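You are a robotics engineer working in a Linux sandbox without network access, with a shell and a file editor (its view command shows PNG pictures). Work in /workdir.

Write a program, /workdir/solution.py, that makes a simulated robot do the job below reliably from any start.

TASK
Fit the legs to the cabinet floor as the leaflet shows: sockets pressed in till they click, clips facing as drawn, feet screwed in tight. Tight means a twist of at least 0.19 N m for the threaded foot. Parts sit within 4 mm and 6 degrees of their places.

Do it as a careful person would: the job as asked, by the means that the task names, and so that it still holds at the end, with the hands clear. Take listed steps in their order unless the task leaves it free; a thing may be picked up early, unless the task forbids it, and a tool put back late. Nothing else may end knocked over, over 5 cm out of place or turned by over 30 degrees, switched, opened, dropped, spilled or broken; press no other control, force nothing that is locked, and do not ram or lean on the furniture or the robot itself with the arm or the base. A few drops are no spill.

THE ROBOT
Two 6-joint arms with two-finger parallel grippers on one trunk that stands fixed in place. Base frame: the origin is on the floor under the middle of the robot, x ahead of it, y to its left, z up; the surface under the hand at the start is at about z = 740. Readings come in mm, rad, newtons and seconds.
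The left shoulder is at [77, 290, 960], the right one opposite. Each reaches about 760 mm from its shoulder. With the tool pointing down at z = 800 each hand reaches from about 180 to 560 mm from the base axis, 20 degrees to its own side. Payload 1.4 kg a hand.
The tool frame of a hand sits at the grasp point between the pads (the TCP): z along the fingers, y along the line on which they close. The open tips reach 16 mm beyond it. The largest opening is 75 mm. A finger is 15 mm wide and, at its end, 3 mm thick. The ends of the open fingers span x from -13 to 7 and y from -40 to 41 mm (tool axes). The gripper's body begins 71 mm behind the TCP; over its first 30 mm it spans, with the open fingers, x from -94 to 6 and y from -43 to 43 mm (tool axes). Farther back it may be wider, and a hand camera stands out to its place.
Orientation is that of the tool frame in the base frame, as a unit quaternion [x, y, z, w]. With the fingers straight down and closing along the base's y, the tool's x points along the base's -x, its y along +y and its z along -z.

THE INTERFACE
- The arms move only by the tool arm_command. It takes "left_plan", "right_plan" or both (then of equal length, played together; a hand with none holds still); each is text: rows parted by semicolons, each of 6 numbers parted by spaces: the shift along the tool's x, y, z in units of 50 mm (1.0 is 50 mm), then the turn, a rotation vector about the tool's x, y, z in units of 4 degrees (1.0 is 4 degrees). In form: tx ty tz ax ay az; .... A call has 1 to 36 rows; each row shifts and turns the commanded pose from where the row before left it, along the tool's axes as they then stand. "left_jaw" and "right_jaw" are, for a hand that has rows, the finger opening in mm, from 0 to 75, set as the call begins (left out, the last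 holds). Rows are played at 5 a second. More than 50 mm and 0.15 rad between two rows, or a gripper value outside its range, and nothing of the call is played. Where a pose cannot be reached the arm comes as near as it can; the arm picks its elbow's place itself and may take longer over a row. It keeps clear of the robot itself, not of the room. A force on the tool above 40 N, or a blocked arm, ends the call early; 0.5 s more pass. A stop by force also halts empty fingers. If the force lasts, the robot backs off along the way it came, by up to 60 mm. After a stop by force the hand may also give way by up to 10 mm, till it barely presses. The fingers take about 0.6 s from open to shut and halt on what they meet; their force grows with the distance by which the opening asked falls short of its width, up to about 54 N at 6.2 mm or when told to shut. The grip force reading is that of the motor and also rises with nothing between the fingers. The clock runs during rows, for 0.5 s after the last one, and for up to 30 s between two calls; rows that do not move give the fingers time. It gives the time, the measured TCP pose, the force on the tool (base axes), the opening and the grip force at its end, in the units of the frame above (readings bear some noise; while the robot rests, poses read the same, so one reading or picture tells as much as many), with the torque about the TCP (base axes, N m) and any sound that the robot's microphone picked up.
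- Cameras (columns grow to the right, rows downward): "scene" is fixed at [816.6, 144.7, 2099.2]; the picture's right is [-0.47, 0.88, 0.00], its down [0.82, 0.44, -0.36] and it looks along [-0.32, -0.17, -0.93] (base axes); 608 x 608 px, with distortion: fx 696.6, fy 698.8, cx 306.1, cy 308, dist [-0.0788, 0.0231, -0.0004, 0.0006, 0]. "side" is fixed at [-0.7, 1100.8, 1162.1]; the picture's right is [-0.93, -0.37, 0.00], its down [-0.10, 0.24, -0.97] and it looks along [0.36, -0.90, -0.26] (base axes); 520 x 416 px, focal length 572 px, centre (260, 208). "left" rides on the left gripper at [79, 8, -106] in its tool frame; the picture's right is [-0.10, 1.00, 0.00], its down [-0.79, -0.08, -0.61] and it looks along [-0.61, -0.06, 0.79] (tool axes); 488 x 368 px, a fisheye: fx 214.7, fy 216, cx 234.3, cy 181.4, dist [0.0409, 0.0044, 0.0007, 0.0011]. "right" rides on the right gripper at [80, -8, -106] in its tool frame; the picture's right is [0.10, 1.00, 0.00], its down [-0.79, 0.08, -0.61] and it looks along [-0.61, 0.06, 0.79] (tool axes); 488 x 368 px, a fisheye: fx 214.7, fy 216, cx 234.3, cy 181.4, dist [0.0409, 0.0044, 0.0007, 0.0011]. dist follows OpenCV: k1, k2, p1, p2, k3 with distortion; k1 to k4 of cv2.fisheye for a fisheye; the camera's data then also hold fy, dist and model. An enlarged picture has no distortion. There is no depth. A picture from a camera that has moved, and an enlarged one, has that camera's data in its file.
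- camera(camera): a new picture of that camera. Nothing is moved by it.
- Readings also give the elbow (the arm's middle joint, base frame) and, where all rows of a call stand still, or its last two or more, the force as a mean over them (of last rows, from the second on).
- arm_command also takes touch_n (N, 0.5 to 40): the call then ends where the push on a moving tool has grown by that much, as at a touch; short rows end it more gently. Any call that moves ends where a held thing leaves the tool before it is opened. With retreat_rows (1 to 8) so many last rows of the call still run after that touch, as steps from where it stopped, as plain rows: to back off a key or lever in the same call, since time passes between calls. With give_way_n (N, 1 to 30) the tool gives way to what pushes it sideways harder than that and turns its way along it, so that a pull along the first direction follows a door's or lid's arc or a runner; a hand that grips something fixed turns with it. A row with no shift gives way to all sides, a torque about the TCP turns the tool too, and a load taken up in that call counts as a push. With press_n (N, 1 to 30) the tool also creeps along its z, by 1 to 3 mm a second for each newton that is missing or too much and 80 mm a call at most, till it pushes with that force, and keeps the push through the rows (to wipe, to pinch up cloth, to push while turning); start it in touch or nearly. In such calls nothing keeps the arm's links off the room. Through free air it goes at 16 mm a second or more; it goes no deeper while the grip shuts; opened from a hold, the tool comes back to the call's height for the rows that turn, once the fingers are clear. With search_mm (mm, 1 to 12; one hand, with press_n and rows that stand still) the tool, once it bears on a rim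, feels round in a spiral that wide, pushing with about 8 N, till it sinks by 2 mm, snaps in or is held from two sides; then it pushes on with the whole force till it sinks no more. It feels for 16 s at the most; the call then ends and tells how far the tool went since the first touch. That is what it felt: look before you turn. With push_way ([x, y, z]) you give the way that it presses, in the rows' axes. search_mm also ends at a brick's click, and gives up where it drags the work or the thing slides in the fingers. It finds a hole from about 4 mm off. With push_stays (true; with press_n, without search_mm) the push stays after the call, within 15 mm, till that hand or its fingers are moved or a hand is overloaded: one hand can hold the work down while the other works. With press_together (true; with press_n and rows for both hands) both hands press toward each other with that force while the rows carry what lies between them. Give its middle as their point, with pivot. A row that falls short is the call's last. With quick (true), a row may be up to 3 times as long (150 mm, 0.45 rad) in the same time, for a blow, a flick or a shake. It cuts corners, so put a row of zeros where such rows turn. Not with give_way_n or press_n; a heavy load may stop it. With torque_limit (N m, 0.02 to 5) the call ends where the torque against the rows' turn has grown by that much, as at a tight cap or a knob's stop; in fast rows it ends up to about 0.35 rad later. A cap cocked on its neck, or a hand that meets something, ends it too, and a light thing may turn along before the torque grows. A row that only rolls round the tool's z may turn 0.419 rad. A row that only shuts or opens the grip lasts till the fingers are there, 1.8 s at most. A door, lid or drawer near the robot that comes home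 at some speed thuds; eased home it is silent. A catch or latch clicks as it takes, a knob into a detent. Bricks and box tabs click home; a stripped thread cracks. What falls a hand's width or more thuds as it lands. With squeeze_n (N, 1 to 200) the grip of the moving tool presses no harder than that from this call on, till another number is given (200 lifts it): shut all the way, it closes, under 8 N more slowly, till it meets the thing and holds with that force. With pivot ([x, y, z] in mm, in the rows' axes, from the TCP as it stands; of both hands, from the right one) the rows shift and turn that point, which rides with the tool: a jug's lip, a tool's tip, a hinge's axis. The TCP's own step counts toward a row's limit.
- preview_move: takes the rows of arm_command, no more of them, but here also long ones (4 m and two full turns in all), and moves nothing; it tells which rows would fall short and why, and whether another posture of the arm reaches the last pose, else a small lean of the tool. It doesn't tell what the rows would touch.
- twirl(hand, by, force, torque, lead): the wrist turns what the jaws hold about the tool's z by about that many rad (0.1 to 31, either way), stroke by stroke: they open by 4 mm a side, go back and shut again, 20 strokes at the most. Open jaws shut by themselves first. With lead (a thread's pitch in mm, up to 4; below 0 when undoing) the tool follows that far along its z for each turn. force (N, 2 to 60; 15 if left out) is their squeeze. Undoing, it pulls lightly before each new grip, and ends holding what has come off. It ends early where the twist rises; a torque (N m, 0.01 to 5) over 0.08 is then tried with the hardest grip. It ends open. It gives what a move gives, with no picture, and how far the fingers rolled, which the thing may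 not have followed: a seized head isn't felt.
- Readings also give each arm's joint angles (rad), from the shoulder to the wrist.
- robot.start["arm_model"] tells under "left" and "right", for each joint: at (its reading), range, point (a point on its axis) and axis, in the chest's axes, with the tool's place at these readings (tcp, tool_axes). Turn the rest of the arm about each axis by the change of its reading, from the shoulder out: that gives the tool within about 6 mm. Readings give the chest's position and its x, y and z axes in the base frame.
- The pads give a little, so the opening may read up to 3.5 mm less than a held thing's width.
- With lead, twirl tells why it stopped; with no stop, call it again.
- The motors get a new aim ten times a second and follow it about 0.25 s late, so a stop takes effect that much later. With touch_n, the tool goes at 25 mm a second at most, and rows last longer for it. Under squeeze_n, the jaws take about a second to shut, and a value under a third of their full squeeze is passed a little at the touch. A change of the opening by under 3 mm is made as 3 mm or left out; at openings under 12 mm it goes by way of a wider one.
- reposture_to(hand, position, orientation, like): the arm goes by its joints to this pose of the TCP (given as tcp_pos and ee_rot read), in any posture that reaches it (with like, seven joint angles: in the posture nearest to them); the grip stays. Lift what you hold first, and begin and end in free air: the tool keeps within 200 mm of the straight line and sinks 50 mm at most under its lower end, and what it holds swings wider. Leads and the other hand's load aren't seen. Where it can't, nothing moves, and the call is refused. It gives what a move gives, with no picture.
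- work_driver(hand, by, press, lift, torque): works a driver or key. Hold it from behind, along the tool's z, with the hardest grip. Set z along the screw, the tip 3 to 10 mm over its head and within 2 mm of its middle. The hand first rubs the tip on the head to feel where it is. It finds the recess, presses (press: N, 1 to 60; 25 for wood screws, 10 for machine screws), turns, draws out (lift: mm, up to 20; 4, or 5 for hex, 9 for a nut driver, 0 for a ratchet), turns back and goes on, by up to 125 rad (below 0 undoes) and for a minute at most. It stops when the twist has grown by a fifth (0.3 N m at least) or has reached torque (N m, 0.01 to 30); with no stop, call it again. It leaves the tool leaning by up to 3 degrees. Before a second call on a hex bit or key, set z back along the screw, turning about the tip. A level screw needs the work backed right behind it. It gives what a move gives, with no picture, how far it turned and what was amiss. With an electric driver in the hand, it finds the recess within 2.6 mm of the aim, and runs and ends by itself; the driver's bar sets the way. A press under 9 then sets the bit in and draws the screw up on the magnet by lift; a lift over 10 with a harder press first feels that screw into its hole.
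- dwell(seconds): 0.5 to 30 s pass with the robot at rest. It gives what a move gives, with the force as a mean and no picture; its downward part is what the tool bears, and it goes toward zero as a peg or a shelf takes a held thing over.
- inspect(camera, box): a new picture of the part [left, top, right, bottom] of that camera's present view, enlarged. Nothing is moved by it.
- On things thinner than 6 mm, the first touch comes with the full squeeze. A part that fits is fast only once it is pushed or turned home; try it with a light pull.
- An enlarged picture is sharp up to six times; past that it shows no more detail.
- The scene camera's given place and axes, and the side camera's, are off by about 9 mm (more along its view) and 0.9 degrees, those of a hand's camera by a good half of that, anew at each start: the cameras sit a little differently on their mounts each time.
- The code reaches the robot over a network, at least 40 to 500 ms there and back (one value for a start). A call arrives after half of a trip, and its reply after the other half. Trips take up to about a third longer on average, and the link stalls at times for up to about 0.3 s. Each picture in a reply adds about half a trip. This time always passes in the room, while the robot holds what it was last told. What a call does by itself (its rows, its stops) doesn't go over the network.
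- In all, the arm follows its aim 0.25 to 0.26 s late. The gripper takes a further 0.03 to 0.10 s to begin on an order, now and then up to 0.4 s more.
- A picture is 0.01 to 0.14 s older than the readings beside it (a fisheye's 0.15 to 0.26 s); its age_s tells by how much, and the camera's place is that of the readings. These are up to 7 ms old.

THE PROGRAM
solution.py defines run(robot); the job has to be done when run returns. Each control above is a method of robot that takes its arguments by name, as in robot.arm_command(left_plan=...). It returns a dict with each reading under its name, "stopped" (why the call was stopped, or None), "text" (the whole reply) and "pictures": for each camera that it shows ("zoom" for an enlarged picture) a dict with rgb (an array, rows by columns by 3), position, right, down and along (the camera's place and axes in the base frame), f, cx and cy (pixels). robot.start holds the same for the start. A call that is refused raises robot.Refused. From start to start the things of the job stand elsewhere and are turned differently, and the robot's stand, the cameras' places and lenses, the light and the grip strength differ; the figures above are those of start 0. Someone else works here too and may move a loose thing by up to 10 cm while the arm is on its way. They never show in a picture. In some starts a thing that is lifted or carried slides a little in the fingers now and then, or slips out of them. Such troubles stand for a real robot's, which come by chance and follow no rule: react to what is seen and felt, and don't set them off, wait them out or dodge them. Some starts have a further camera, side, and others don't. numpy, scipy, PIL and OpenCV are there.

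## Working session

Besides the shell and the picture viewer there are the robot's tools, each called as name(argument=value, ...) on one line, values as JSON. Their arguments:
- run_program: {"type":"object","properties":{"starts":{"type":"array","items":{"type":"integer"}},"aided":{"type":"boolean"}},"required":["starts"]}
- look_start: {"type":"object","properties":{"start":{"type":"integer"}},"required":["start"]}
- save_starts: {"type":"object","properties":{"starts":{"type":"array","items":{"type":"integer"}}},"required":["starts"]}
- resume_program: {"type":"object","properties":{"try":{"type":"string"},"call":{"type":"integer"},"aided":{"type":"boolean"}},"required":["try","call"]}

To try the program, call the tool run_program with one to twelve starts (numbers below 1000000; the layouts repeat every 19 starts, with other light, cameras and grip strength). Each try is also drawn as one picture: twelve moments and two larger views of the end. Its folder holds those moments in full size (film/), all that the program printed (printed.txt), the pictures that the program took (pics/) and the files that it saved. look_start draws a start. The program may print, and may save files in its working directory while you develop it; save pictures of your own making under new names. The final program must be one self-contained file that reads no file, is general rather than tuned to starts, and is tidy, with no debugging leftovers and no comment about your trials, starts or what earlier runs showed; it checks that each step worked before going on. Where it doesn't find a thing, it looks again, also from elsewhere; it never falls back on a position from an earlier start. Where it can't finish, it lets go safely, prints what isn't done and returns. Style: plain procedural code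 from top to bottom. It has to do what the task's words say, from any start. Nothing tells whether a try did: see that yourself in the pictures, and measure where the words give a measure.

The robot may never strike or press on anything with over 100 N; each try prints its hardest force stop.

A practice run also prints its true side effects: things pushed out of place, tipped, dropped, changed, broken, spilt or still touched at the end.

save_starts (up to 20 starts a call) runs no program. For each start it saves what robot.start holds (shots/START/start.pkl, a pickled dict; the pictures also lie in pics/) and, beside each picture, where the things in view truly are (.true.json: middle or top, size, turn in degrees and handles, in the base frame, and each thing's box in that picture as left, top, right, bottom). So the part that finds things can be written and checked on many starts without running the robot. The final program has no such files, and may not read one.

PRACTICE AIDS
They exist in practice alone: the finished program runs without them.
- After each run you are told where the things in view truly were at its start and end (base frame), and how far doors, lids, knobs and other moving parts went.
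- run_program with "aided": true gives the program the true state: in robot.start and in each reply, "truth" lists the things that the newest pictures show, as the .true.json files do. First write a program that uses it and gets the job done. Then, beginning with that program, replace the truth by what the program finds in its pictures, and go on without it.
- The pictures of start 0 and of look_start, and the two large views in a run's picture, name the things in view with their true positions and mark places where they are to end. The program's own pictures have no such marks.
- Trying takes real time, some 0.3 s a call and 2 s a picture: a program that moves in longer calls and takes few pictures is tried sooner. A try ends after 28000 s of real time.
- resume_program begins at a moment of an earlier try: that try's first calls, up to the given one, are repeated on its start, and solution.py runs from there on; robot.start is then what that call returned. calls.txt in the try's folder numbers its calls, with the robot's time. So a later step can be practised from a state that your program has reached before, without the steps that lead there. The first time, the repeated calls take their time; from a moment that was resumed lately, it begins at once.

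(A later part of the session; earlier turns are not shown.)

```bash
cd /workdir && ls && cat dev.json && wc -l src/*.py
```

```text
an1.py
an10.py
an11.py
an12.py
an13.py
an14.py
an15.py
an16.py
an17.py
an18.py
an19.py
an2.py
an20.py
an21.py
an22.py
an23.py
an24.py
an25.py
an26.py
an27.py
an28.py
an29.py
an3.py
an30.py
an31.py
an32.py
an33.py
an34.py
an35.py
an36.py
an37.py
an38.py
an39.py
an4.py
an40.py
an41.py
an42.py
an43.py
an44.py
an45.py
an46.py
an47.py
an48.py
an49.py
an5.py
an50.py
an51.py
an52.py
an53.py
an54.py
an55.py
an6.py
an7.py
an8.py
an9.py
build.py
cal.pkl
cl.py
ct.py
cu.py
dev.bak
dev.json
dev.py
ed.py
exp.py
exp_batch.py
exp_common.py
exp_rub044.py
fl.py
kv.py
lg.sh
mont.py
o_clips_048.py
o_clips_052.py
o_clips_face047.py
o_clips_sweep049.py
old_locate.py
pics
rb.py
runs
seg.sh
shots
so.py
solution.py
src
src_old_ctx10
src_old_ctx11
src_old_ctx2
src_old_ctx3
src_old_ctx4
src_old_ctx5
src_old_ctx6
src_old_ctx7
src_old_ctx8
src_old_ctx9
start0
sv.py
t1.py
t2.py
t3.py
t4.py
t5.py
t6.py
t7.py
tight.py
tr.py
v
x1.py
x10.py
x11.py
x12.py
x2.py
x3.py
x4.py
x5.py
x6.py
x7.py
x8.py
x9.py
xcommon.py
xl.sh
{"until":99,"tmax":4200}
   102 src/a_kin.py
    56 src/b_cam.py
    32 src/b_dev.py
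   131 src/c_fit.py
   108 src/d_shapes.py
    49 src/e_locate.py
    83 src/f_arm.py
    98 src/g_move.py
    69 src/h_look.py
   199 src/i_find.py
   204 src/j_plan.py
    64 src/k_travel.py
   109 src/l_survey.py
   221 src/m_handle.py
   113 src/n_screw.py
   240 src/o_clips.py
   109 src/y_run.py
    50 src/z_dev.py
  2037 total
run 025 (start 14): first 4 sockets OK with k_travel,l_survey,m_handle,n_screw,y_run,z_dev; dev.json {until,resume}; log in runs/*/log.txt
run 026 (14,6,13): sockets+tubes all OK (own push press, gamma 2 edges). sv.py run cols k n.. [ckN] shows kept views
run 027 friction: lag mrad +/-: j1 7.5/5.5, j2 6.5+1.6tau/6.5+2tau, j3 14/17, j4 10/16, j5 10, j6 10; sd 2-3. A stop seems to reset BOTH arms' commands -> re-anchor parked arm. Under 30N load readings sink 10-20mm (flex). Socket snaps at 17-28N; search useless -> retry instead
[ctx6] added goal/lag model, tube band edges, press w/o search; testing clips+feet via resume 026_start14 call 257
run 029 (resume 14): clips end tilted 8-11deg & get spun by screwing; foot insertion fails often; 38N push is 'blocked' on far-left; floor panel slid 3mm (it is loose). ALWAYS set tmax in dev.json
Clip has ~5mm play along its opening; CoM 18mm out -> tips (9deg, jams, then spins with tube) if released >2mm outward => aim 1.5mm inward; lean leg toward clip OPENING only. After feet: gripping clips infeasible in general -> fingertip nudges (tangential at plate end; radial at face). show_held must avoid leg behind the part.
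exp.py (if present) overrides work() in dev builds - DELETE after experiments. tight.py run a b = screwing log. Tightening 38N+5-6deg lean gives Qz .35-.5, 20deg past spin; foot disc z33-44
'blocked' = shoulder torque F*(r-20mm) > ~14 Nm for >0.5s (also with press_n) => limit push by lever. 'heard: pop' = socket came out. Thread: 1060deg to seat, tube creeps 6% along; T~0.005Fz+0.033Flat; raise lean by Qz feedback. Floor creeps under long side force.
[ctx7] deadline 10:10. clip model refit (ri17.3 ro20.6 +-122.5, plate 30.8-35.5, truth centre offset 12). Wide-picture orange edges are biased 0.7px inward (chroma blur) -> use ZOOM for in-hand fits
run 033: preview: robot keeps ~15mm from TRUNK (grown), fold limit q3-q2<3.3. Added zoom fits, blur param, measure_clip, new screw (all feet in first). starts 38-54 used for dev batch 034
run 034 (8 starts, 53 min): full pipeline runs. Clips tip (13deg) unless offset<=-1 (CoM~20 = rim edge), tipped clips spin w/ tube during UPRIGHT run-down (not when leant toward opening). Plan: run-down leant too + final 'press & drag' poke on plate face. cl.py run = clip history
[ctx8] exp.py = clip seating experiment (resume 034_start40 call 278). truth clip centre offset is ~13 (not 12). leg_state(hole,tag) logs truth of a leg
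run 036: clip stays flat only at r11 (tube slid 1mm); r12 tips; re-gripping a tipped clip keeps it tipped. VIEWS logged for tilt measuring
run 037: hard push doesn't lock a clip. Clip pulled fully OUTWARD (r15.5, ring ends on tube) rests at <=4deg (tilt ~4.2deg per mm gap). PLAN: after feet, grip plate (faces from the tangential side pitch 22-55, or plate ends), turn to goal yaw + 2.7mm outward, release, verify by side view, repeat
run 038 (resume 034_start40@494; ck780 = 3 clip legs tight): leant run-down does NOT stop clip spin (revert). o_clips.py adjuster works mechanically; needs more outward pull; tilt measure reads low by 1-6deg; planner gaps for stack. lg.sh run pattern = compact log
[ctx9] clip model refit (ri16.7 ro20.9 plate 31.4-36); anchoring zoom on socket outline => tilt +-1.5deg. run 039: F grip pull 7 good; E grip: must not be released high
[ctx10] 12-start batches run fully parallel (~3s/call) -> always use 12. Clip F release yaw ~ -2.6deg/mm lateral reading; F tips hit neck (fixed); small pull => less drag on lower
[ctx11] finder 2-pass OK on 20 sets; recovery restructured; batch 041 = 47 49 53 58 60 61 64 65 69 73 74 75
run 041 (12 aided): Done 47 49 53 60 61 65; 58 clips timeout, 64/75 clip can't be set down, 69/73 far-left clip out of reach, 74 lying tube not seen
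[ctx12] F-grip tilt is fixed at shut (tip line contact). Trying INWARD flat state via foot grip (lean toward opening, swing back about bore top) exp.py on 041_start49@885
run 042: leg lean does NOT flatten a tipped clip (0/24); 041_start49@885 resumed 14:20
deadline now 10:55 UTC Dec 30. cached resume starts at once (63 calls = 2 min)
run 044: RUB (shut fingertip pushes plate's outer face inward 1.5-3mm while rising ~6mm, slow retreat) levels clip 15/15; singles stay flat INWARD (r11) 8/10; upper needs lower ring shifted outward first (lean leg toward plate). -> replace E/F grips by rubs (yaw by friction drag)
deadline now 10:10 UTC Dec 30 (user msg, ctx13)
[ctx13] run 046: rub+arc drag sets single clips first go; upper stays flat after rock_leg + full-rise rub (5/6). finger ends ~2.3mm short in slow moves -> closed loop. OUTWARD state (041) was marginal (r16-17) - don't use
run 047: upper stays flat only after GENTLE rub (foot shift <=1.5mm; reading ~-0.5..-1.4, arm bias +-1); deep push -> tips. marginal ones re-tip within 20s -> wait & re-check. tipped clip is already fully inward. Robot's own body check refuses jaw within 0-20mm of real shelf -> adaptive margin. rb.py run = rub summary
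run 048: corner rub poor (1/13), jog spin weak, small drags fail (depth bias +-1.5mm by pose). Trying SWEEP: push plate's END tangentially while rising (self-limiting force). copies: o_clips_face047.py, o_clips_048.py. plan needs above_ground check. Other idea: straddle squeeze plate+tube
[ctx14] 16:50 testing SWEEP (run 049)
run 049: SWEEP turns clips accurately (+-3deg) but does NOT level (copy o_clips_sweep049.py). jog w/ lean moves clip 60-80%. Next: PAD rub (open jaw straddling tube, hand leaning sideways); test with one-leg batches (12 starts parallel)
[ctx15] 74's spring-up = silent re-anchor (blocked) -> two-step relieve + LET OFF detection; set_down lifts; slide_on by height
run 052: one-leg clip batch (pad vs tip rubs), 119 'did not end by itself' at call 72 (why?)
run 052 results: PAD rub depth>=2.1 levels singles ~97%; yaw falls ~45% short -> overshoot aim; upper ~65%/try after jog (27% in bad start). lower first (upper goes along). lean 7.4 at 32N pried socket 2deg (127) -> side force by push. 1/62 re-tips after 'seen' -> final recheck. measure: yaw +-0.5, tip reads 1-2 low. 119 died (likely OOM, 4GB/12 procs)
```

```bash
cd /workdir && cat src/o_clips.py
```

```text
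# A clip's plate all but outweighs its ring, so it tips over the rim that it rests on unless it lies well inward.
RIM = 20.3

def look_at(arm, parts, point, way):
    """A picture that shows a point clear of the fingers, from low down and looking about along this way or against it."""
    swing, slope, far, heading, pitch = (v.ravel() for v in np.meshgrid(
        np.radians(np.arange(-180, 180, 15)), [0.6, 0.9, 1.3], [170, 220], np.arange(-180, 180, 20), [-20, 0, 20, 40]))
    poses = pointing([0, 0, 0], heading, pitch)
    eye = point + far[:, None] * unit(UP + slope[:, None] * (turn(np.multiply.outer(swing, UP)) @ way))
    poses[:, :3, 3] = eye - moved(poses, arm["mount"][:3, 3])
    sight = unit(moved(np.linalg.inv(poses @ arm["mount"]), point))
    hand = unit(moved(np.linalg.inv(arm["mount"]), np.vstack(jaw_pieces(75))))
    good = np.flatnonzero((sight[:, 2] > 0.8) & (np.abs(sight[:, 1]) < 0.5) & ((sight @ hand.T).max(1) < 0.965))
    Q = joints_for(arm, poses[good])
    cost = (3 * np.arcsin(np.abs(np.sin(swing))) + np.abs(swing) / 5 + far / 100 - 2 * slope)[good] + 0.5 * np.linalg.norm(Q - arm["q"], axis=1)
    reached = leeway(arm["chain"], Q) > 0.08
    check(reached.any(), "a pose is out of reach")
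    Q = Q[reached][np.argsort(cost[reached])[:400]]
    travel(arm, parts, Q[np.minimum(room_for(arm, Q, hand_skin(75), obstacles(arm, parts)), 18).argmax()], 3, 75)
    return look(arm, parts)

def clip_pose(goal, x):
    """A clip's pose on its leg, from its shift outward, aside and up, its roll and tip over the rim, and its turn."""
    return goal @ frame(turn(x[5] * UP)) @ frame(turn([x[3], x[4], 0]), [RIM, x[1], x[2]]) @ frame(p=[x[0] - RIM, 0, 0])

def place_by_socket(zoom, socket):
    """Corrects the place of an enlarged picture by the outline of a seated socket in it."""
    orange = cv2.dilate((tints(zoom)[..., 1] > 0).astype(np.uint8), np.ones((13, 13)))
    tube = paint(zoom, [drum(17, HEIGHT["socket"] - 5, 125), drum(29, 120, 134)], socket["T"], 3)
    x, matched, seen, _ = fit_edges([dict(zoom, hidden=zoom["hidden"] | orange | tube)], lambda eye: outline(SHAPES["socket"][1:], eye, DARK, 1.0),
                                    lambda x: frame(p=x) @ socket["T"], [1.5] * 3, sharpened(zoom), None, 0.5)
    log("  socket", x, matched, seen)  #DEV
    if matched > 0.7 * seen + 10:
        zoom["T"] = frame(p=-x) @ zoom["T"]

def measure_clip(arm, parts, clip):
    """Finds how a clip lies on its leg, from beside its plate."""
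    goal, hole = clip["goal"], clip["hole"]
    socket = next(p for p in parts if p["kind"] == "socket" and p.get("hole") == hole)
    leg = [drum(16.5, goal[2, 3] + HEIGHT["clip"], MOUTH["clip"]) + [*hole, 0]]
    over = [p for p in parts if p["kind"] in ("clip", "foot") and p.get("hole") and p["T"][2, 3] > goal[2, 3] + 10]
    edges, doubt = part_edges("clip", 1.0), [3, 2, 0.6, 0.03, 0.5, 3]
    turns = np.radians(np.arange(-180, 180, 6))
    for swing in (0, 0, 0.6, -0.6, 1.2, -1.2):
        side = unit(clip["T"][:3, 1] * [1, 1, 0])
        side = turn(swing * UP) @ side * np.copysign(1, -side[:2] @ hole)
        view = look_at(arm, parts, moved(clip["T"], [15, 0, 7]), side)
        zoom = close_up(arm, view, np.vstack([moved(goal, drum(42, 0, 14)), *hulls([socket])]))
        place_by_socket(zoom, socket)
        view, zoom = (dict(v, hidden=v["hidden"] | paint(v, leg, grow=2)) for v in hiding([view, zoom], over))
        cover = np.array([colour_at(view, "clip", goal @ frame(turn(a * UP))).sum() for a in turns])
        peaks = np.flatnonzero((cover >= np.roll(cover, 1)) & (cover > np.roll(cover, -1)))
        fits = []
        for a in (clip.get("lie", np.zeros(6))[5], *turns[peaks[np.argsort(-cover[peaks])[:3]]]):
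            for out, tip in ((-1, 0), (0, 0.24)):
                x = fit_edges([view], edges, lambda x: clip_pose(goal, x), doubt, (6, 4, 3, 2), [out, 0, 0, 0, tip, a], 0.5)[0]
                fits.append(fit_edges([zoom], edges, lambda x: clip_pose(goal, x), doubt, sharpened(zoom)[1:], x, 0.7))
        x, matched, seen, _ = max(fits, key=lambda fit: fit[1] ** 1.5 / (fit[2] + 20))
        x[5] = (x[5] + np.pi) % (2 * np.pi) - np.pi
        log("  CLIP", zoom["n"], show(x), matched, seen, moved(np.linalg.inv(clip_pose(goal, x)), view["T"][:3, 3]).round())  #DEV
        fit_edges([zoom], edges, lambda x: clip_pose(goal, x), doubt, (2,), x, 0.7); KEPT[-1]["fit"] = zoom.get("fit")  #DEV
        if matched > 0.35 * seen + 10 and np.abs(x[:3]).max() < 6:
            clip.update(lie=x, T=clip_pose(goal, x))
            eye = moved(np.linalg.inv(clip["T"]), view["T"][:3, 3])
            if matched > 0.5 * seen + 15 and (swing or abs(x[5]) > 0.35 or abs(eye[0] - 15) < 1.2 * abs(eye[1])):
                return
    check(False, "a clip isn't seen on its leg")

def sits_well(lie, degrees):
    return np.hypot(1.6 * max(lie[4], 0), lie[5]) < np.radians(degrees) and abs(lie[3]) < 0.07 and np.linalg.norm(lie[:2]) < 3.2

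def list_rubs(opening):
    """The tool's poses in a clip's frame in which a fingertip just touches the face of its plate, their costs and their ways out.

    Open fingers straddle the leg and lean aside past its foot; shut ones lean in from the front.
    """
    if opening:
        side, lean, out, spin = (v.ravel() for v in np.meshgrid([-90, 90], np.r_[-55:-24:5, 45:66:5], [3, 8, 14], np.arange(-40, 41, 8)))
        tools = (frame(turn(np.outer(np.radians(spin), UP))) @ frame(turn(np.outer(np.radians(out), [0, 1, 0])))
                 @ pointing([0, 0, 0], side, lean))
        cost = (lean / 35) ** 2 + ((out - 6) / 6) ** 2 + (spin / 14) ** 2
        fingers = np.array([np.vstack(finger_pieces(opening)[0::2][int(T[0, 1] > 0)]) for T in tools])
        away = np.outer(np.sign(tools[:, 1, 2]), [0, -48, 0]) + [6, 0, 20]
    else:
        side, lean, spin = (v.ravel() for v in np.meshgrid(np.radians(np.arange(-90, 91, 15)), np.arange(10, 56, 7.5), np.arange(0, 360, 20)))
        tools = frame(turn(np.radians(lean)[:, None] * np.column_stack([-np.sin(side), np.cos(side), 0 * side]))) @ pointing([0, 0, 0], spin)
        cost = 5 + (lean / 25) ** 2
        fingers = np.tile(np.vstack(finger_pieces(0)[0::2]), (len(tools), 1, 1))
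        away = np.tile([10.0, 0, 25], (len(tools), 1))
    corners = fingers @ np.swapaxes(tools[:, :3, :3], 1, 2)
    tip = fingers[0, :, 2] > 0
    first = corners[:, tip, 0].min(1)
    weights = np.exp((first[:, None] - corners[:, tip, 0]) / 1.5)
    touch = np.sum(weights[..., None] * corners[:, tip], 1) / weights.sum(1)[:, None]
    tools[:, :3, 3] = [36, 0, 8.5] - np.column_stack([first, touch[:, 1:]])
    good = (corners[:, ~tip, 0].min(1) > first + 0.5) & (tools[:, 0, 0] < 0.35 + opening)
    return tools[good], cost[good], away[good]

RUBS = {opening: list_rubs(opening) for opening in (75, 0)}

def plan_rub(arms, parts, clip, shy):
    """The arm, its opening, pose and way out at a clip's plate, and the turns through which to rub it, as far toward its goal as it can."""
    yaw = clip["lie"][5]
    # The finger slips and the arm falls short, so the aim lies beyond the goal.
    aim = -np.sign(yaw) * (min(0.025 + 0.3 * abs(yaw), 0.14) + clip.get("beyond", 0)) if abs(yaw) > 0.04 else yaw
    poses = clip["goal"] @ frame(turn(np.outer(np.linspace(yaw, aim, int(abs(yaw - aim) / 0.17) + 2), UP)))
    riders = [p for p in parts if p["kind"] == "clip" and p.get("hole") == clip["hole"] and p["goal"][2, 3] > clip["goal"][2, 3]]
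    best = (np.inf,)
    for arm, (opening, (tools, cost, away)) in itertools.product(arms, RUBS.items()):
        fixed = obstacles(arm, parts, [clip, *riders], shy)
        for hand, used in clip.get("rubs", ()):
            cost = cost + 2.5 * (hand == arm["hand"]) * (np.abs(tools - used)[:, :3, :3].max((1, 2)) < 0.3)
        stops = frame(p=np.stack([0 * away + [-2, 0, 0], 0 * away + [6, 0, -6], away / 2 + [3, 0, -3], away], 1)) @ tools[:, None]
        alive, (spare, room) = np.arange(len(tools)), np.full((2, len(tools)), np.inf)
        for i, pose in enumerate(poses):
            solids = fixed + placed(solids_of(riders), pose @ np.linalg.inv(poses[0]))
            T = pose @ stops[alive]
            Q = joints_for(arm, T)
            spare[alive] = np.minimum(spare[alive], leeway(arm["chain"], Q).min(1)) * (above_ground(T[:, 1], np.vstack(PALM + CAMERA)) > 5)
            Q, alive = Q[spare[alive] > 0.04], alive[spare[alive] > 0.04]
            for k in range(4):
                if len(alive):
                    room[alive] = np.minimum(room[alive], room_for(arm, Q[:, k], hand_skin(opening), solids))
                    Q, alive = Q[room[alive] > 3], alive[room[alive] > 3]
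            if not len(alive):
                break
            total = cost[alive] + 300 / (room[alive] ** 2 + 5) + 0.25 / spare[alive] + (i < len(poses) - 1) * (12 + 4 * (len(poses) - i))
            if total.min() < best[0] and (i > 1 or i == len(poses) - 1):
                best = (total.min(), arm, opening, tools[alive[total.argmin()]], away[alive[total.argmin()]], poses[:i + 1])
    log("  plan %.1f" % best[0], shy)  #DEV
    return best[1:]

def creep(arm, Q, step):
    """Moves slowly through Q, and then leads on those joints that friction has kept short of its end."""
    go(arm, Q, step=step, wait=2)
    for _ in range(2):
        short = np.maximum((Q[-1] - arm["q"]) * arm["way"], 0) * arm["way"]
        if np.linalg.norm(forward(arm["chain"], arm["q"])[1][:3] @ short) < 1.2:
            break
        go(arm, [arm["goal"] + 0.7 * short], step=step, wait=2)
    log("  creep", ((Q[-1] - arm["q"]) * arm["way"] * 1e3).round(), DEV["where"]())  #DEV

def rub(arms, parts, clip, arm, opening, tool, away, poses):
    """Pushes a clip's plate inward with a fingertip, lifts it level and draws it round by friction, and eases off.

    The depth varies from try to try, as the arm errs: a clip that rides on another takes less of it.
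    """
    at = lambda pose, out, up: pose @ frame(p=[out, 0, up]) @ tool
    tries = len(clip.setdefault("rubs", []))
    depth = (3.0, 2.2, 3.8, 2.6)[tries % 4] - 0.8 * (clip["goal"][2, 3] > SEAT["clip"]) - 0.6 * (not opening)
    top = (0.5, 1.5, 0)[tries % 3]
    drop = 2 + 17 * np.clip(clip["lie"][4], 0, 0.28)
    log("RUB", clip["hole"], clip["goal"][2, 3], arm["hand"], len(poses), "x", tool[:3, 0], "z", tool[:3, 2], "o %d" % opening, "depth %.1f,%.1f drop %.1f" % (depth, top, drop), show(clip["lie"]))  #DEV
    tip = moved(np.linalg.inv(tool), [36, 0, 8.5])  #DEV
    DEV["where"] = lambda: (moved(np.linalg.inv(DEV["pose"]) @ true_pose(arm), tip) - moved(tool, tip)).round(1)  #DEV
    DEV["pose"] = poses[0]  #DEV
    clip["rubs"].append((arm["hand"], tool))
    park(arms, parts, arm)
    travel(arm, parts, joints_for(arm, poses[0] @ frame(p=away) @ tool), 2, opening)
    look(arm, parts)
    straight(arm, at(poses[0], 6, -drop), step=10, wait=2)
    look(arm, parts)
    settle(arm, at(poses[0], 4.5, -drop), unit(UP - poses[0][:3, 0]), within=1.3, tries=3, run_up=3)
    creep(arm, joints_for(arm, np.array([at(poses[0], 3, 0.5 - drop), at(poses[0], -depth, top)]), arm["way"]), 2)
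    leg_state(clip["hole"], "lifted")  #DEV
    if np.linalg.norm(gap(poses[0], poses[-1])) > 0.01:
        DEV["pose"] = poses[-1]  #DEV
        creep(arm, joints_for(arm, at(poses[1:], -depth, top), arm["way"]), 4)
        leg_state(clip["hole"], "drawn")  #DEV
    straight(arm, at(poses[-1], 4, top + 2), step=1.2)
    straight(arm, poses[-1] @ frame(p=away) @ tool, step=10)
    leg_state(clip["hole"], "left")  #DEV
    clip.update(T=poses[-1], lie=gap(clip["goal"], poses[-1]))

def jog_leg(arms, parts, clip, by):
    """Leans a leg toward a clip's plate and spins it by so many rad, holding its foot too lightly to undo it.

    The clip tips, jams and goes along. The ring of a clip under it is left as far toward that plate as it goes.
    """
    hole, way = clip["hole"], unit(clip["T"][:3, 0] * [1, 1, 0])
    arm, poses = plan_strokes(arms, parts, hole)
    steps = min(int(abs(by) / np.radians(10)) + 1, len(poses) - 1)
    by = np.sign(by) * min(abs(by), np.radians(10) * steps)
    poses = poses[steps:] if by > 0 else poses[:-steps]
    pose = poses[np.abs(poses[:, :3, 1] @ way).argmax()]
    poses = frame(turn(np.outer(np.linspace(0, by, steps + 1), UP)) @ pose[:3, :3], pose[:3, 3])
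    log("JOG", hole, arm["hand"], "%.0f" % np.degrees(by))  #DEV
    come_to_foot(arms, arm, parts, pose)
    stay(arm, 1, 0, squeeze_n=4)
    stay(arm, 2)
    go(arm, joints_for(arm, leaning(hole, way, 5) @ poses[[0, *range(steps + 1)]]), step=8)
    leg_state(hole, "rocked")  #DEV
    go(arm, [joints_for(arm, leaning(hole, way, 1.5) @ poses[-1])], step=4, wait=2)
    stay(arm, 2, 75)
    straight(arm, raised(true_pose(arm), 40), step=20)
    leg_state(hole, "righted")  #DEV
    clip["lie"][4:] = 0.26, clip["lie"][5] + by
    clip["T"] = clip_pose(clip["goal"], clip["lie"])

def set_clips(arms, parts, hole):
    """Brings a leg's clips, which screwing drags round and tips, level and to face as drawn. Counts how often they are seen so."""
    everywhere = [p for p in parts if p["kind"] == "clip" and p.get("hole")]
    clips = sorted((p for p in everywhere if p["hole"] == hole), key=lambda p: p["goal"][2, 3])
    lower, upper, arm = clips[0], clips[-1], arms[int(hole[1] < 0)]
    rubbed, jogs = None, 0
    if all(p["checks"] == 1 for p in everywhere):
        park(arms, parts, arm)
        order(arm, "dwell", seconds=30)
    for tries in range(10 * len(clips)):
        park(arms, parts, arm)
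        follow_floor(arms, parts)
        for clip in clips[::-1]:
            measure_clip(arm, parts, clip)
        leg_state(hole, "seen")  #DEV
        degrees = min(4.2 + 0.6 * lower["checks"] + 0.1 * tries + 0.5 * lower["rounds"], 5.2)
        if all(sits_well(clip["lie"], degrees) for clip in clips):
            for clip in clips:
                clip["checks"] += 1
            return
        for clip in everywhere:
            clip["checks"] = min(clip["checks"], int(clip["hole"] != hole))
        if rubbed:
            short = rubbed["lie"][5] * np.sign(rubbed["was"]) > 0.06 and abs(rubbed["was"]) < 0.35
            rubbed["beyond"] = min(rubbed.get("beyond", 0) + 0.03, 0.09) * short
        # Turning the lower clip takes the upper along and upsets it, but the upper's weight keeps the lower level.
        turns = [lower, upper] if abs(lower["lie"][5]) > np.radians(degrees - 0.7) or sits_well(upper["lie"], degrees) else [upper]
        if turns[0] is not lower and upper["lie"][4] > 0.07 and jogs < 1 + (abs(upper["lie"][5]) > 0.2):
            jog_leg(arms, parts, upper, -upper["lie"][5] * (abs(upper["lie"][5]) > 0.05))
            rubbed, jogs = None, jogs + 1
            continue
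        plans = ((clip, plan_rub(arms, parts, clip, shy)) for clip in turns[:len(clips)] for shy in (6, 0, -3))
        rubbed, plan = next((pair for pair in plans if pair[1]), (None, None))
        if plan:
            rubbed["was"], jogs = rubbed["lie"][5], 0
            rub(arms, parts, rubbed, *plan)
        else:
            jog_leg(arms, parts, upper, -upper["lie"][5] + 0.3 * (abs(upper["lie"][5]) < 0.05) * (-1) ** tries)
    for clip in clips:
        clip["rounds"] += 1
```

```bash
cd /workdir && cat src/y_run.py src/z_dev.py build.py exp.py
```

```text
# The leaflet's steps: each part's hole, its underside's height over its kind's seat, and the way that a clip's plate faces.
JOB = ([(kind, hole, 0, 0) for kind in ("socket", "tube") for hole in HOLES]
       + [("clip", HOLES[0], 0, 90), ("clip", HOLES[2], 0, 90), ("clip", HOLES[2], HEIGHT["clip"], 180), ("clip", HOLES[3], 0, 180)]
       + [("foot", hole, 0, 0) for hole in HOLES])

def set_aside(arm, parts):
    """Puts down whatever the hand holds, on a free place of the floor."""
    kind = arm["held"]["kind"]
    pairs = stations(kind, but(parts, arm["held"]), sum(LETTINGS[kind], []))
    check(len(pairs), "there is no room to set a %s down" % kind)
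    set_down(arm, parts, min(pairs, key=lambda pair: letting_go(arm, parts, pair[0])[0] + 20 * (pair[0, 2, 2] < 0.99)))

def free_hands(arms, parts):
    """Puts down or lets go of what the hands hold, and parks the arms."""
    for arm in arms:
        if np.abs(arm["q"] - PARKED).max() > 0.2:
            relieve(arm)
            if arm["held"] and arm["held"].get("hole"):
                let_go(arm, 40)
            elif arm["held"]:
                go(arm, [within_reach(arm, raised(true_pose(arm), 30))], step=12)
                set_aside(arm, parts)
            elif true_pose(arm)[2, 3] < 925:
                stay(arm, 3, max(arm["jaw"], min(arm["width"] + 11, 75)))
                go(arm, [within_reach(arm, drawn_back(true_pose(arm), 35))], step=12)
    park(arms, parts)

def do_step(arms, parts, step):
    """Makes the next move toward one step of the job. Gives whether the step is done."""
    kind, hole, height, heading = step
    goal = frame(turn(np.radians(heading) * UP), [*hole, SEAT[kind] + height])
    loose = [p for p in parts if p["kind"] == kind and not p.get("hole")]
    check(loose, "no loose %s is found" % kind)
    move = plan_move(arms, parts, loose, goal, rise_over(kind, goal), [p for p in parts if p.get("hole") == hole])
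    check(move, "no hand can get at a %s" % kind)
    arm, part, tool, grip, station = move
    log("MOVE", step, arm["hand"], middle(part).round(), "pitch %.0f" % np.degrees(np.arccos(min(1, -tool[2, 2]))), "w", GRIPS[kind][grip][1], "" if station is None else station[0][:3, 2:].T.round(2).tolist())  #DEV
    park(arms, parts, arm)
    fetch(arm, parts, part, tool, grip)
    if station is not None:
        set_down(arm, parts, station)
    elif put_in(arms, arm, parts, goal, step):
        look(arm, parts)
        versus(part, "DONE")  #DEV
    else:
        log("FAILED to put in")  #DEV
        set_aside(arm, parts)
    return "step" in part

def open_steps(parts):
    return [step for step in JOB if not any(p.get("step") == step for p in parts)]

def loose_feet(parts):
    return [p for p in parts if p["kind"] == "foot" and p.get("hole") and not p.get("tight")]

def stray_clips(parts):
    return [p for p in parts if p["kind"] == "clip" and p.get("hole") and p["checks"] < 2]

def left_to_do(parts):
    leg = lambda hole: "the %s %s leg" % ("far" if hole[0] > 0 else "near", "left" if hole[1] > 0 else "right")
    return (["fitting a %s to %s" % (kind, leg(hole)) for kind, hole, _, _ in open_steps(parts)]
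            + ["tightening the foot of " + leg(p["hole"]) for p in loose_feet(parts)]
            + ["setting a clip straight on " + leg(p["hole"]) for p in stray_clips(parts)])

def work(arms, parts):
    """Goes through the job. After a setback it frees the hands and looks for the loose parts anew."""
    setbacks, moves, upset = 0, 0, not parts
    while left_to_do(parts) and setbacks < 8 and moves < 12:
        try:
            if upset:
                free_hands(arms, parts)
                if WORLD["scene"] is None:
                    place_scene(arms)
                if open_steps(parts):
                    survey(arms, parts)
                upset = False
            checkpoint(arms, parts, 16 - len(open_steps(parts)) + sum("tight" in p or p.get("checks", 0) > 1 for p in parts))  #DEV
            moves += 1
            follow_floor(arms, parts)
            if open_steps(parts):
                if not do_step(arms, parts, open_steps(parts)[0]):
                    continue
            elif loose_feet(parts):
                screw(arms, parts, loose_feet(parts)[0])
            else:
                clip = min(stray_clips(parts), key=lambda p: (p["checks"] + 2 * (p["rounds"] > 2), p["rounds"], -p["goal"][2, 3]))
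                if clip["rounds"] > 2:
                    return
                set_clips(arms, parts, clip["hole"])
            setbacks = moves = arms[0]["shy"] = arms[1]["shy"] = 0
        except (RuntimeError, ValueError, arms[0]["robot"].Refused) as trouble:
            print("Setback:", trouble)
            log("SETBACK", trouble, "" if isinstance(trouble, RuntimeError) else __import__("traceback").format_exc())  #DEV
            upset, setbacks = True, setbacks + 1

def run(robot):
    arms, parts = [make_arm(robot, hand, np.eye(4)) for hand in ("left", "right")], []
    for arm in arms:
        play(arm, [PARKED], jaw=75)
    work(arms, parts)
    for _ in range(3):
        try:
            free_hands(arms, parts)
            break
        except (RuntimeError, ValueError, robot.Refused) as trouble:
            print("Setback:", trouble)
    print("Not done: %s." % ", ".join(left_to_do(parts)) if left_to_do(parts) else "Done.")
    for hole in HOLES: leg_state(hole, "end")  #DEV

OFF={0:(100,0),1:(0,0),2:(50,-50),3:(0,0),4:(50,150),5:(50,-50),6:(100,0),7:(150,50),8:(0,0),9:(100,50),10:(50,0),11:(100,150),12:(150,50),13:(150,0),14:(0,0),15:(0,50),16:(150,150),17:(50,50),18:(0,100)}
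class Spy:
    def __init__(s,r): s.r=r;s.start=r.start;s.n=0;s.truth=r.start.get('truth');s.Refused=r.Refused;s.clock=r.start['clock']
    def __getattr__(s,k):
        def f(**a):
            if s.clock>DEV.get('tmax',2500)+200: raise KeyboardInterrupt
            s.n+=1;o=getattr(s.r,k)(**a);s.clock=o.get('clock',s.clock)
            if o.get('truth'): s.truth=o['truth']
            if 'heard' in o['text'] and 'snap' not in o['text']: log('HEARD',[l for l in o['text'].split('\n') if 'heard' in l])
            return o
        return f
def flush_views():
    for v in KEPT:
        w={k:x for k,x in v.items() if k not in('layers','tints','rgb')}
        w['png']=cv2.imencode('.png',v['rgb'])[1]
        if 'hidden' in w: w['hidden']=cv2.imencode('.png',w['hidden'])[1]
        os.makedirs('views',exist_ok=True);pickle.dump(w,open('views/%d.pkl'%v['n'],'wb'))
    KEPT.clear()
def checkpoint(arms,parts,done):
    n=DEV['robot'].n;flush_views();log('CHECKPOINT',n,'done',done)
    pickle.dump(([{k:v for k,v in a.items() if k!='robot' and k!='reply'} for a in arms],parts,done,n),open('ck%d.pkl'%n,'wb'));pickle.dump({'bench':WORLD['bench'],'scene':dict(WORLD['scene'],layers=None,hidden=None)},open('w%d.pkl'%n,'wb'))
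    if done>=DEV.get('until',99) or DEV['robot'].clock>DEV.get('tmax',2500) or os.path.exists('/workdir/STOP') or os.path.exists('STOP'): raise KeyboardInterrupt
def restore(robot):
    arms,parts,done,robot.n=pickle.load(open(DEV['resume'],'rb'))
    for a in arms:
        a['robot']=robot;a.setdefault('shy',0)
        if DEV.get('call',robot.n)!=robot.n: a['aim']=None;a['q']=np.array(robot.start[a['hand']+'_joint angles'])[a['chain']['used']]
    robot.n=DEV.get('call',robot.n)
    w=DEV['resume'].replace('/ck','/w')
    for p in parts:
        if p.get('hole'): p.setdefault('goal',p['T']);p.setdefault('checks',0);p.setdefault('rounds',0)
    if os.path.exists(w): WORLD.update(pickle.load(open(w,'rb')))
    else:
        stands=[a['stand'] for a in arms];park(arms,parts);place_scene(arms)
        for a,s in zip(arms,stands): a['stand']=s
    return arms,parts
real_run=run
if os.path.exists('/workdir/exp.py'): exec(open('/workdir/exp.py').read())
def run(robot):
    import json,traceback
    start=int(os.getcwd().split('start')[-1].split('_')[0].split('/')[0]) if 'start' in os.getcwd() else None
    if os.path.exists('/workdir/dev.json'): DEV.update(json.load(open('/workdir/dev.json')))
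    if robot.start['clock']<1: DEV['resume']=None
    if start is None: start=DEV['start']
    DEV.update(robot=Spy(robot),log=open('log.txt','w'),centre=np.array([335+OFF[start%19][0],-105+OFF[start%19][1],0.]))
    try: work(*restore(DEV['robot'])) if DEV.get('resume') else real_run(DEV['robot'])
    except KeyboardInterrupt: print('stopped early')
    except Exception: log(traceback.format_exc());print(traceback.format_exc()[-400:])
    finally: flush_views();log('END')
import sys,glob
# build.py exp.py  -> dev solution with experiment ; build.py -> dev solution ; build.py final -> stripped
arg=sys.argv[1] if len(sys.argv)>1 else ''
fs=sorted(glob.glob('/workdir/src/[a-w]_*.py'))+([arg] if arg.endswith('.py') else sorted(glob.glob('/workdir/src/[x-z]_*.py')))
if arg.endswith('.py'): fs.insert(-1,'/workdir/xcommon.py')
s=''.join(open(f).read() for f in fs if not(arg=='final' and '_dev' in f))
if arg=='final': s=''.join(l for l in s.splitlines(True) if '#DEV' not in l)
compile(s,'solution.py','exec')
open('/workdir/solution.py','w').write(s);print(len(s.splitlines()),'lines')
real_work=work
real_plan=plan_rub
rng=np.random.default_rng(5)
def plan_rub(arms,parts,clip):
    DEV.update(prefer={int(rng.choice([0,0,75])):15},depth=float(rng.choice([0.5,1.3,2.1,2.9])),top=float(rng.choice([-1,0,1,2])),watch=1)
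    return real_plan(arms,parts,clip)
real_measure=measure_clip
def measure_clip(*a):
    if DEV['robot'].n>900: flush_views();raise KeyboardInterrupt
    return real_measure(*a)
def work(arms,parts):
    global rng
    start=int(os.getcwd().split('start')[-1].split('_')[0].split('/')[0]);rng=np.random.default_rng(start)
    h=HOLES[3] if start in(128,129,132,116) else HOLES[0] if start in (130,114,126) else HOLES[2]
    JOB[:]=[s for s in JOB if s[1]==h]
    for trial in range(30):
        real_work(arms,parts)
        if open_steps(parts) or loose_feet(parts): break
        try:
            park(arms,parts);arms[0]['robot'].dwell(seconds=25)
            log('TRIAL END');leg_state(h,'later')
            cl=[p for p in parts if p['kind']=='clip' and p.get('hole')]
            for p in cl:
                for key in('set','rubs','tries','rounds','aim'): p.pop(key,0)
            jog_leg(arms,parts,max(cl,key=lambda p:p['goal'][2,3]),-0.3*(trial%2))
        except RuntimeError as e:
            log('SETBACK',e);free_hands(arms,parts)
```

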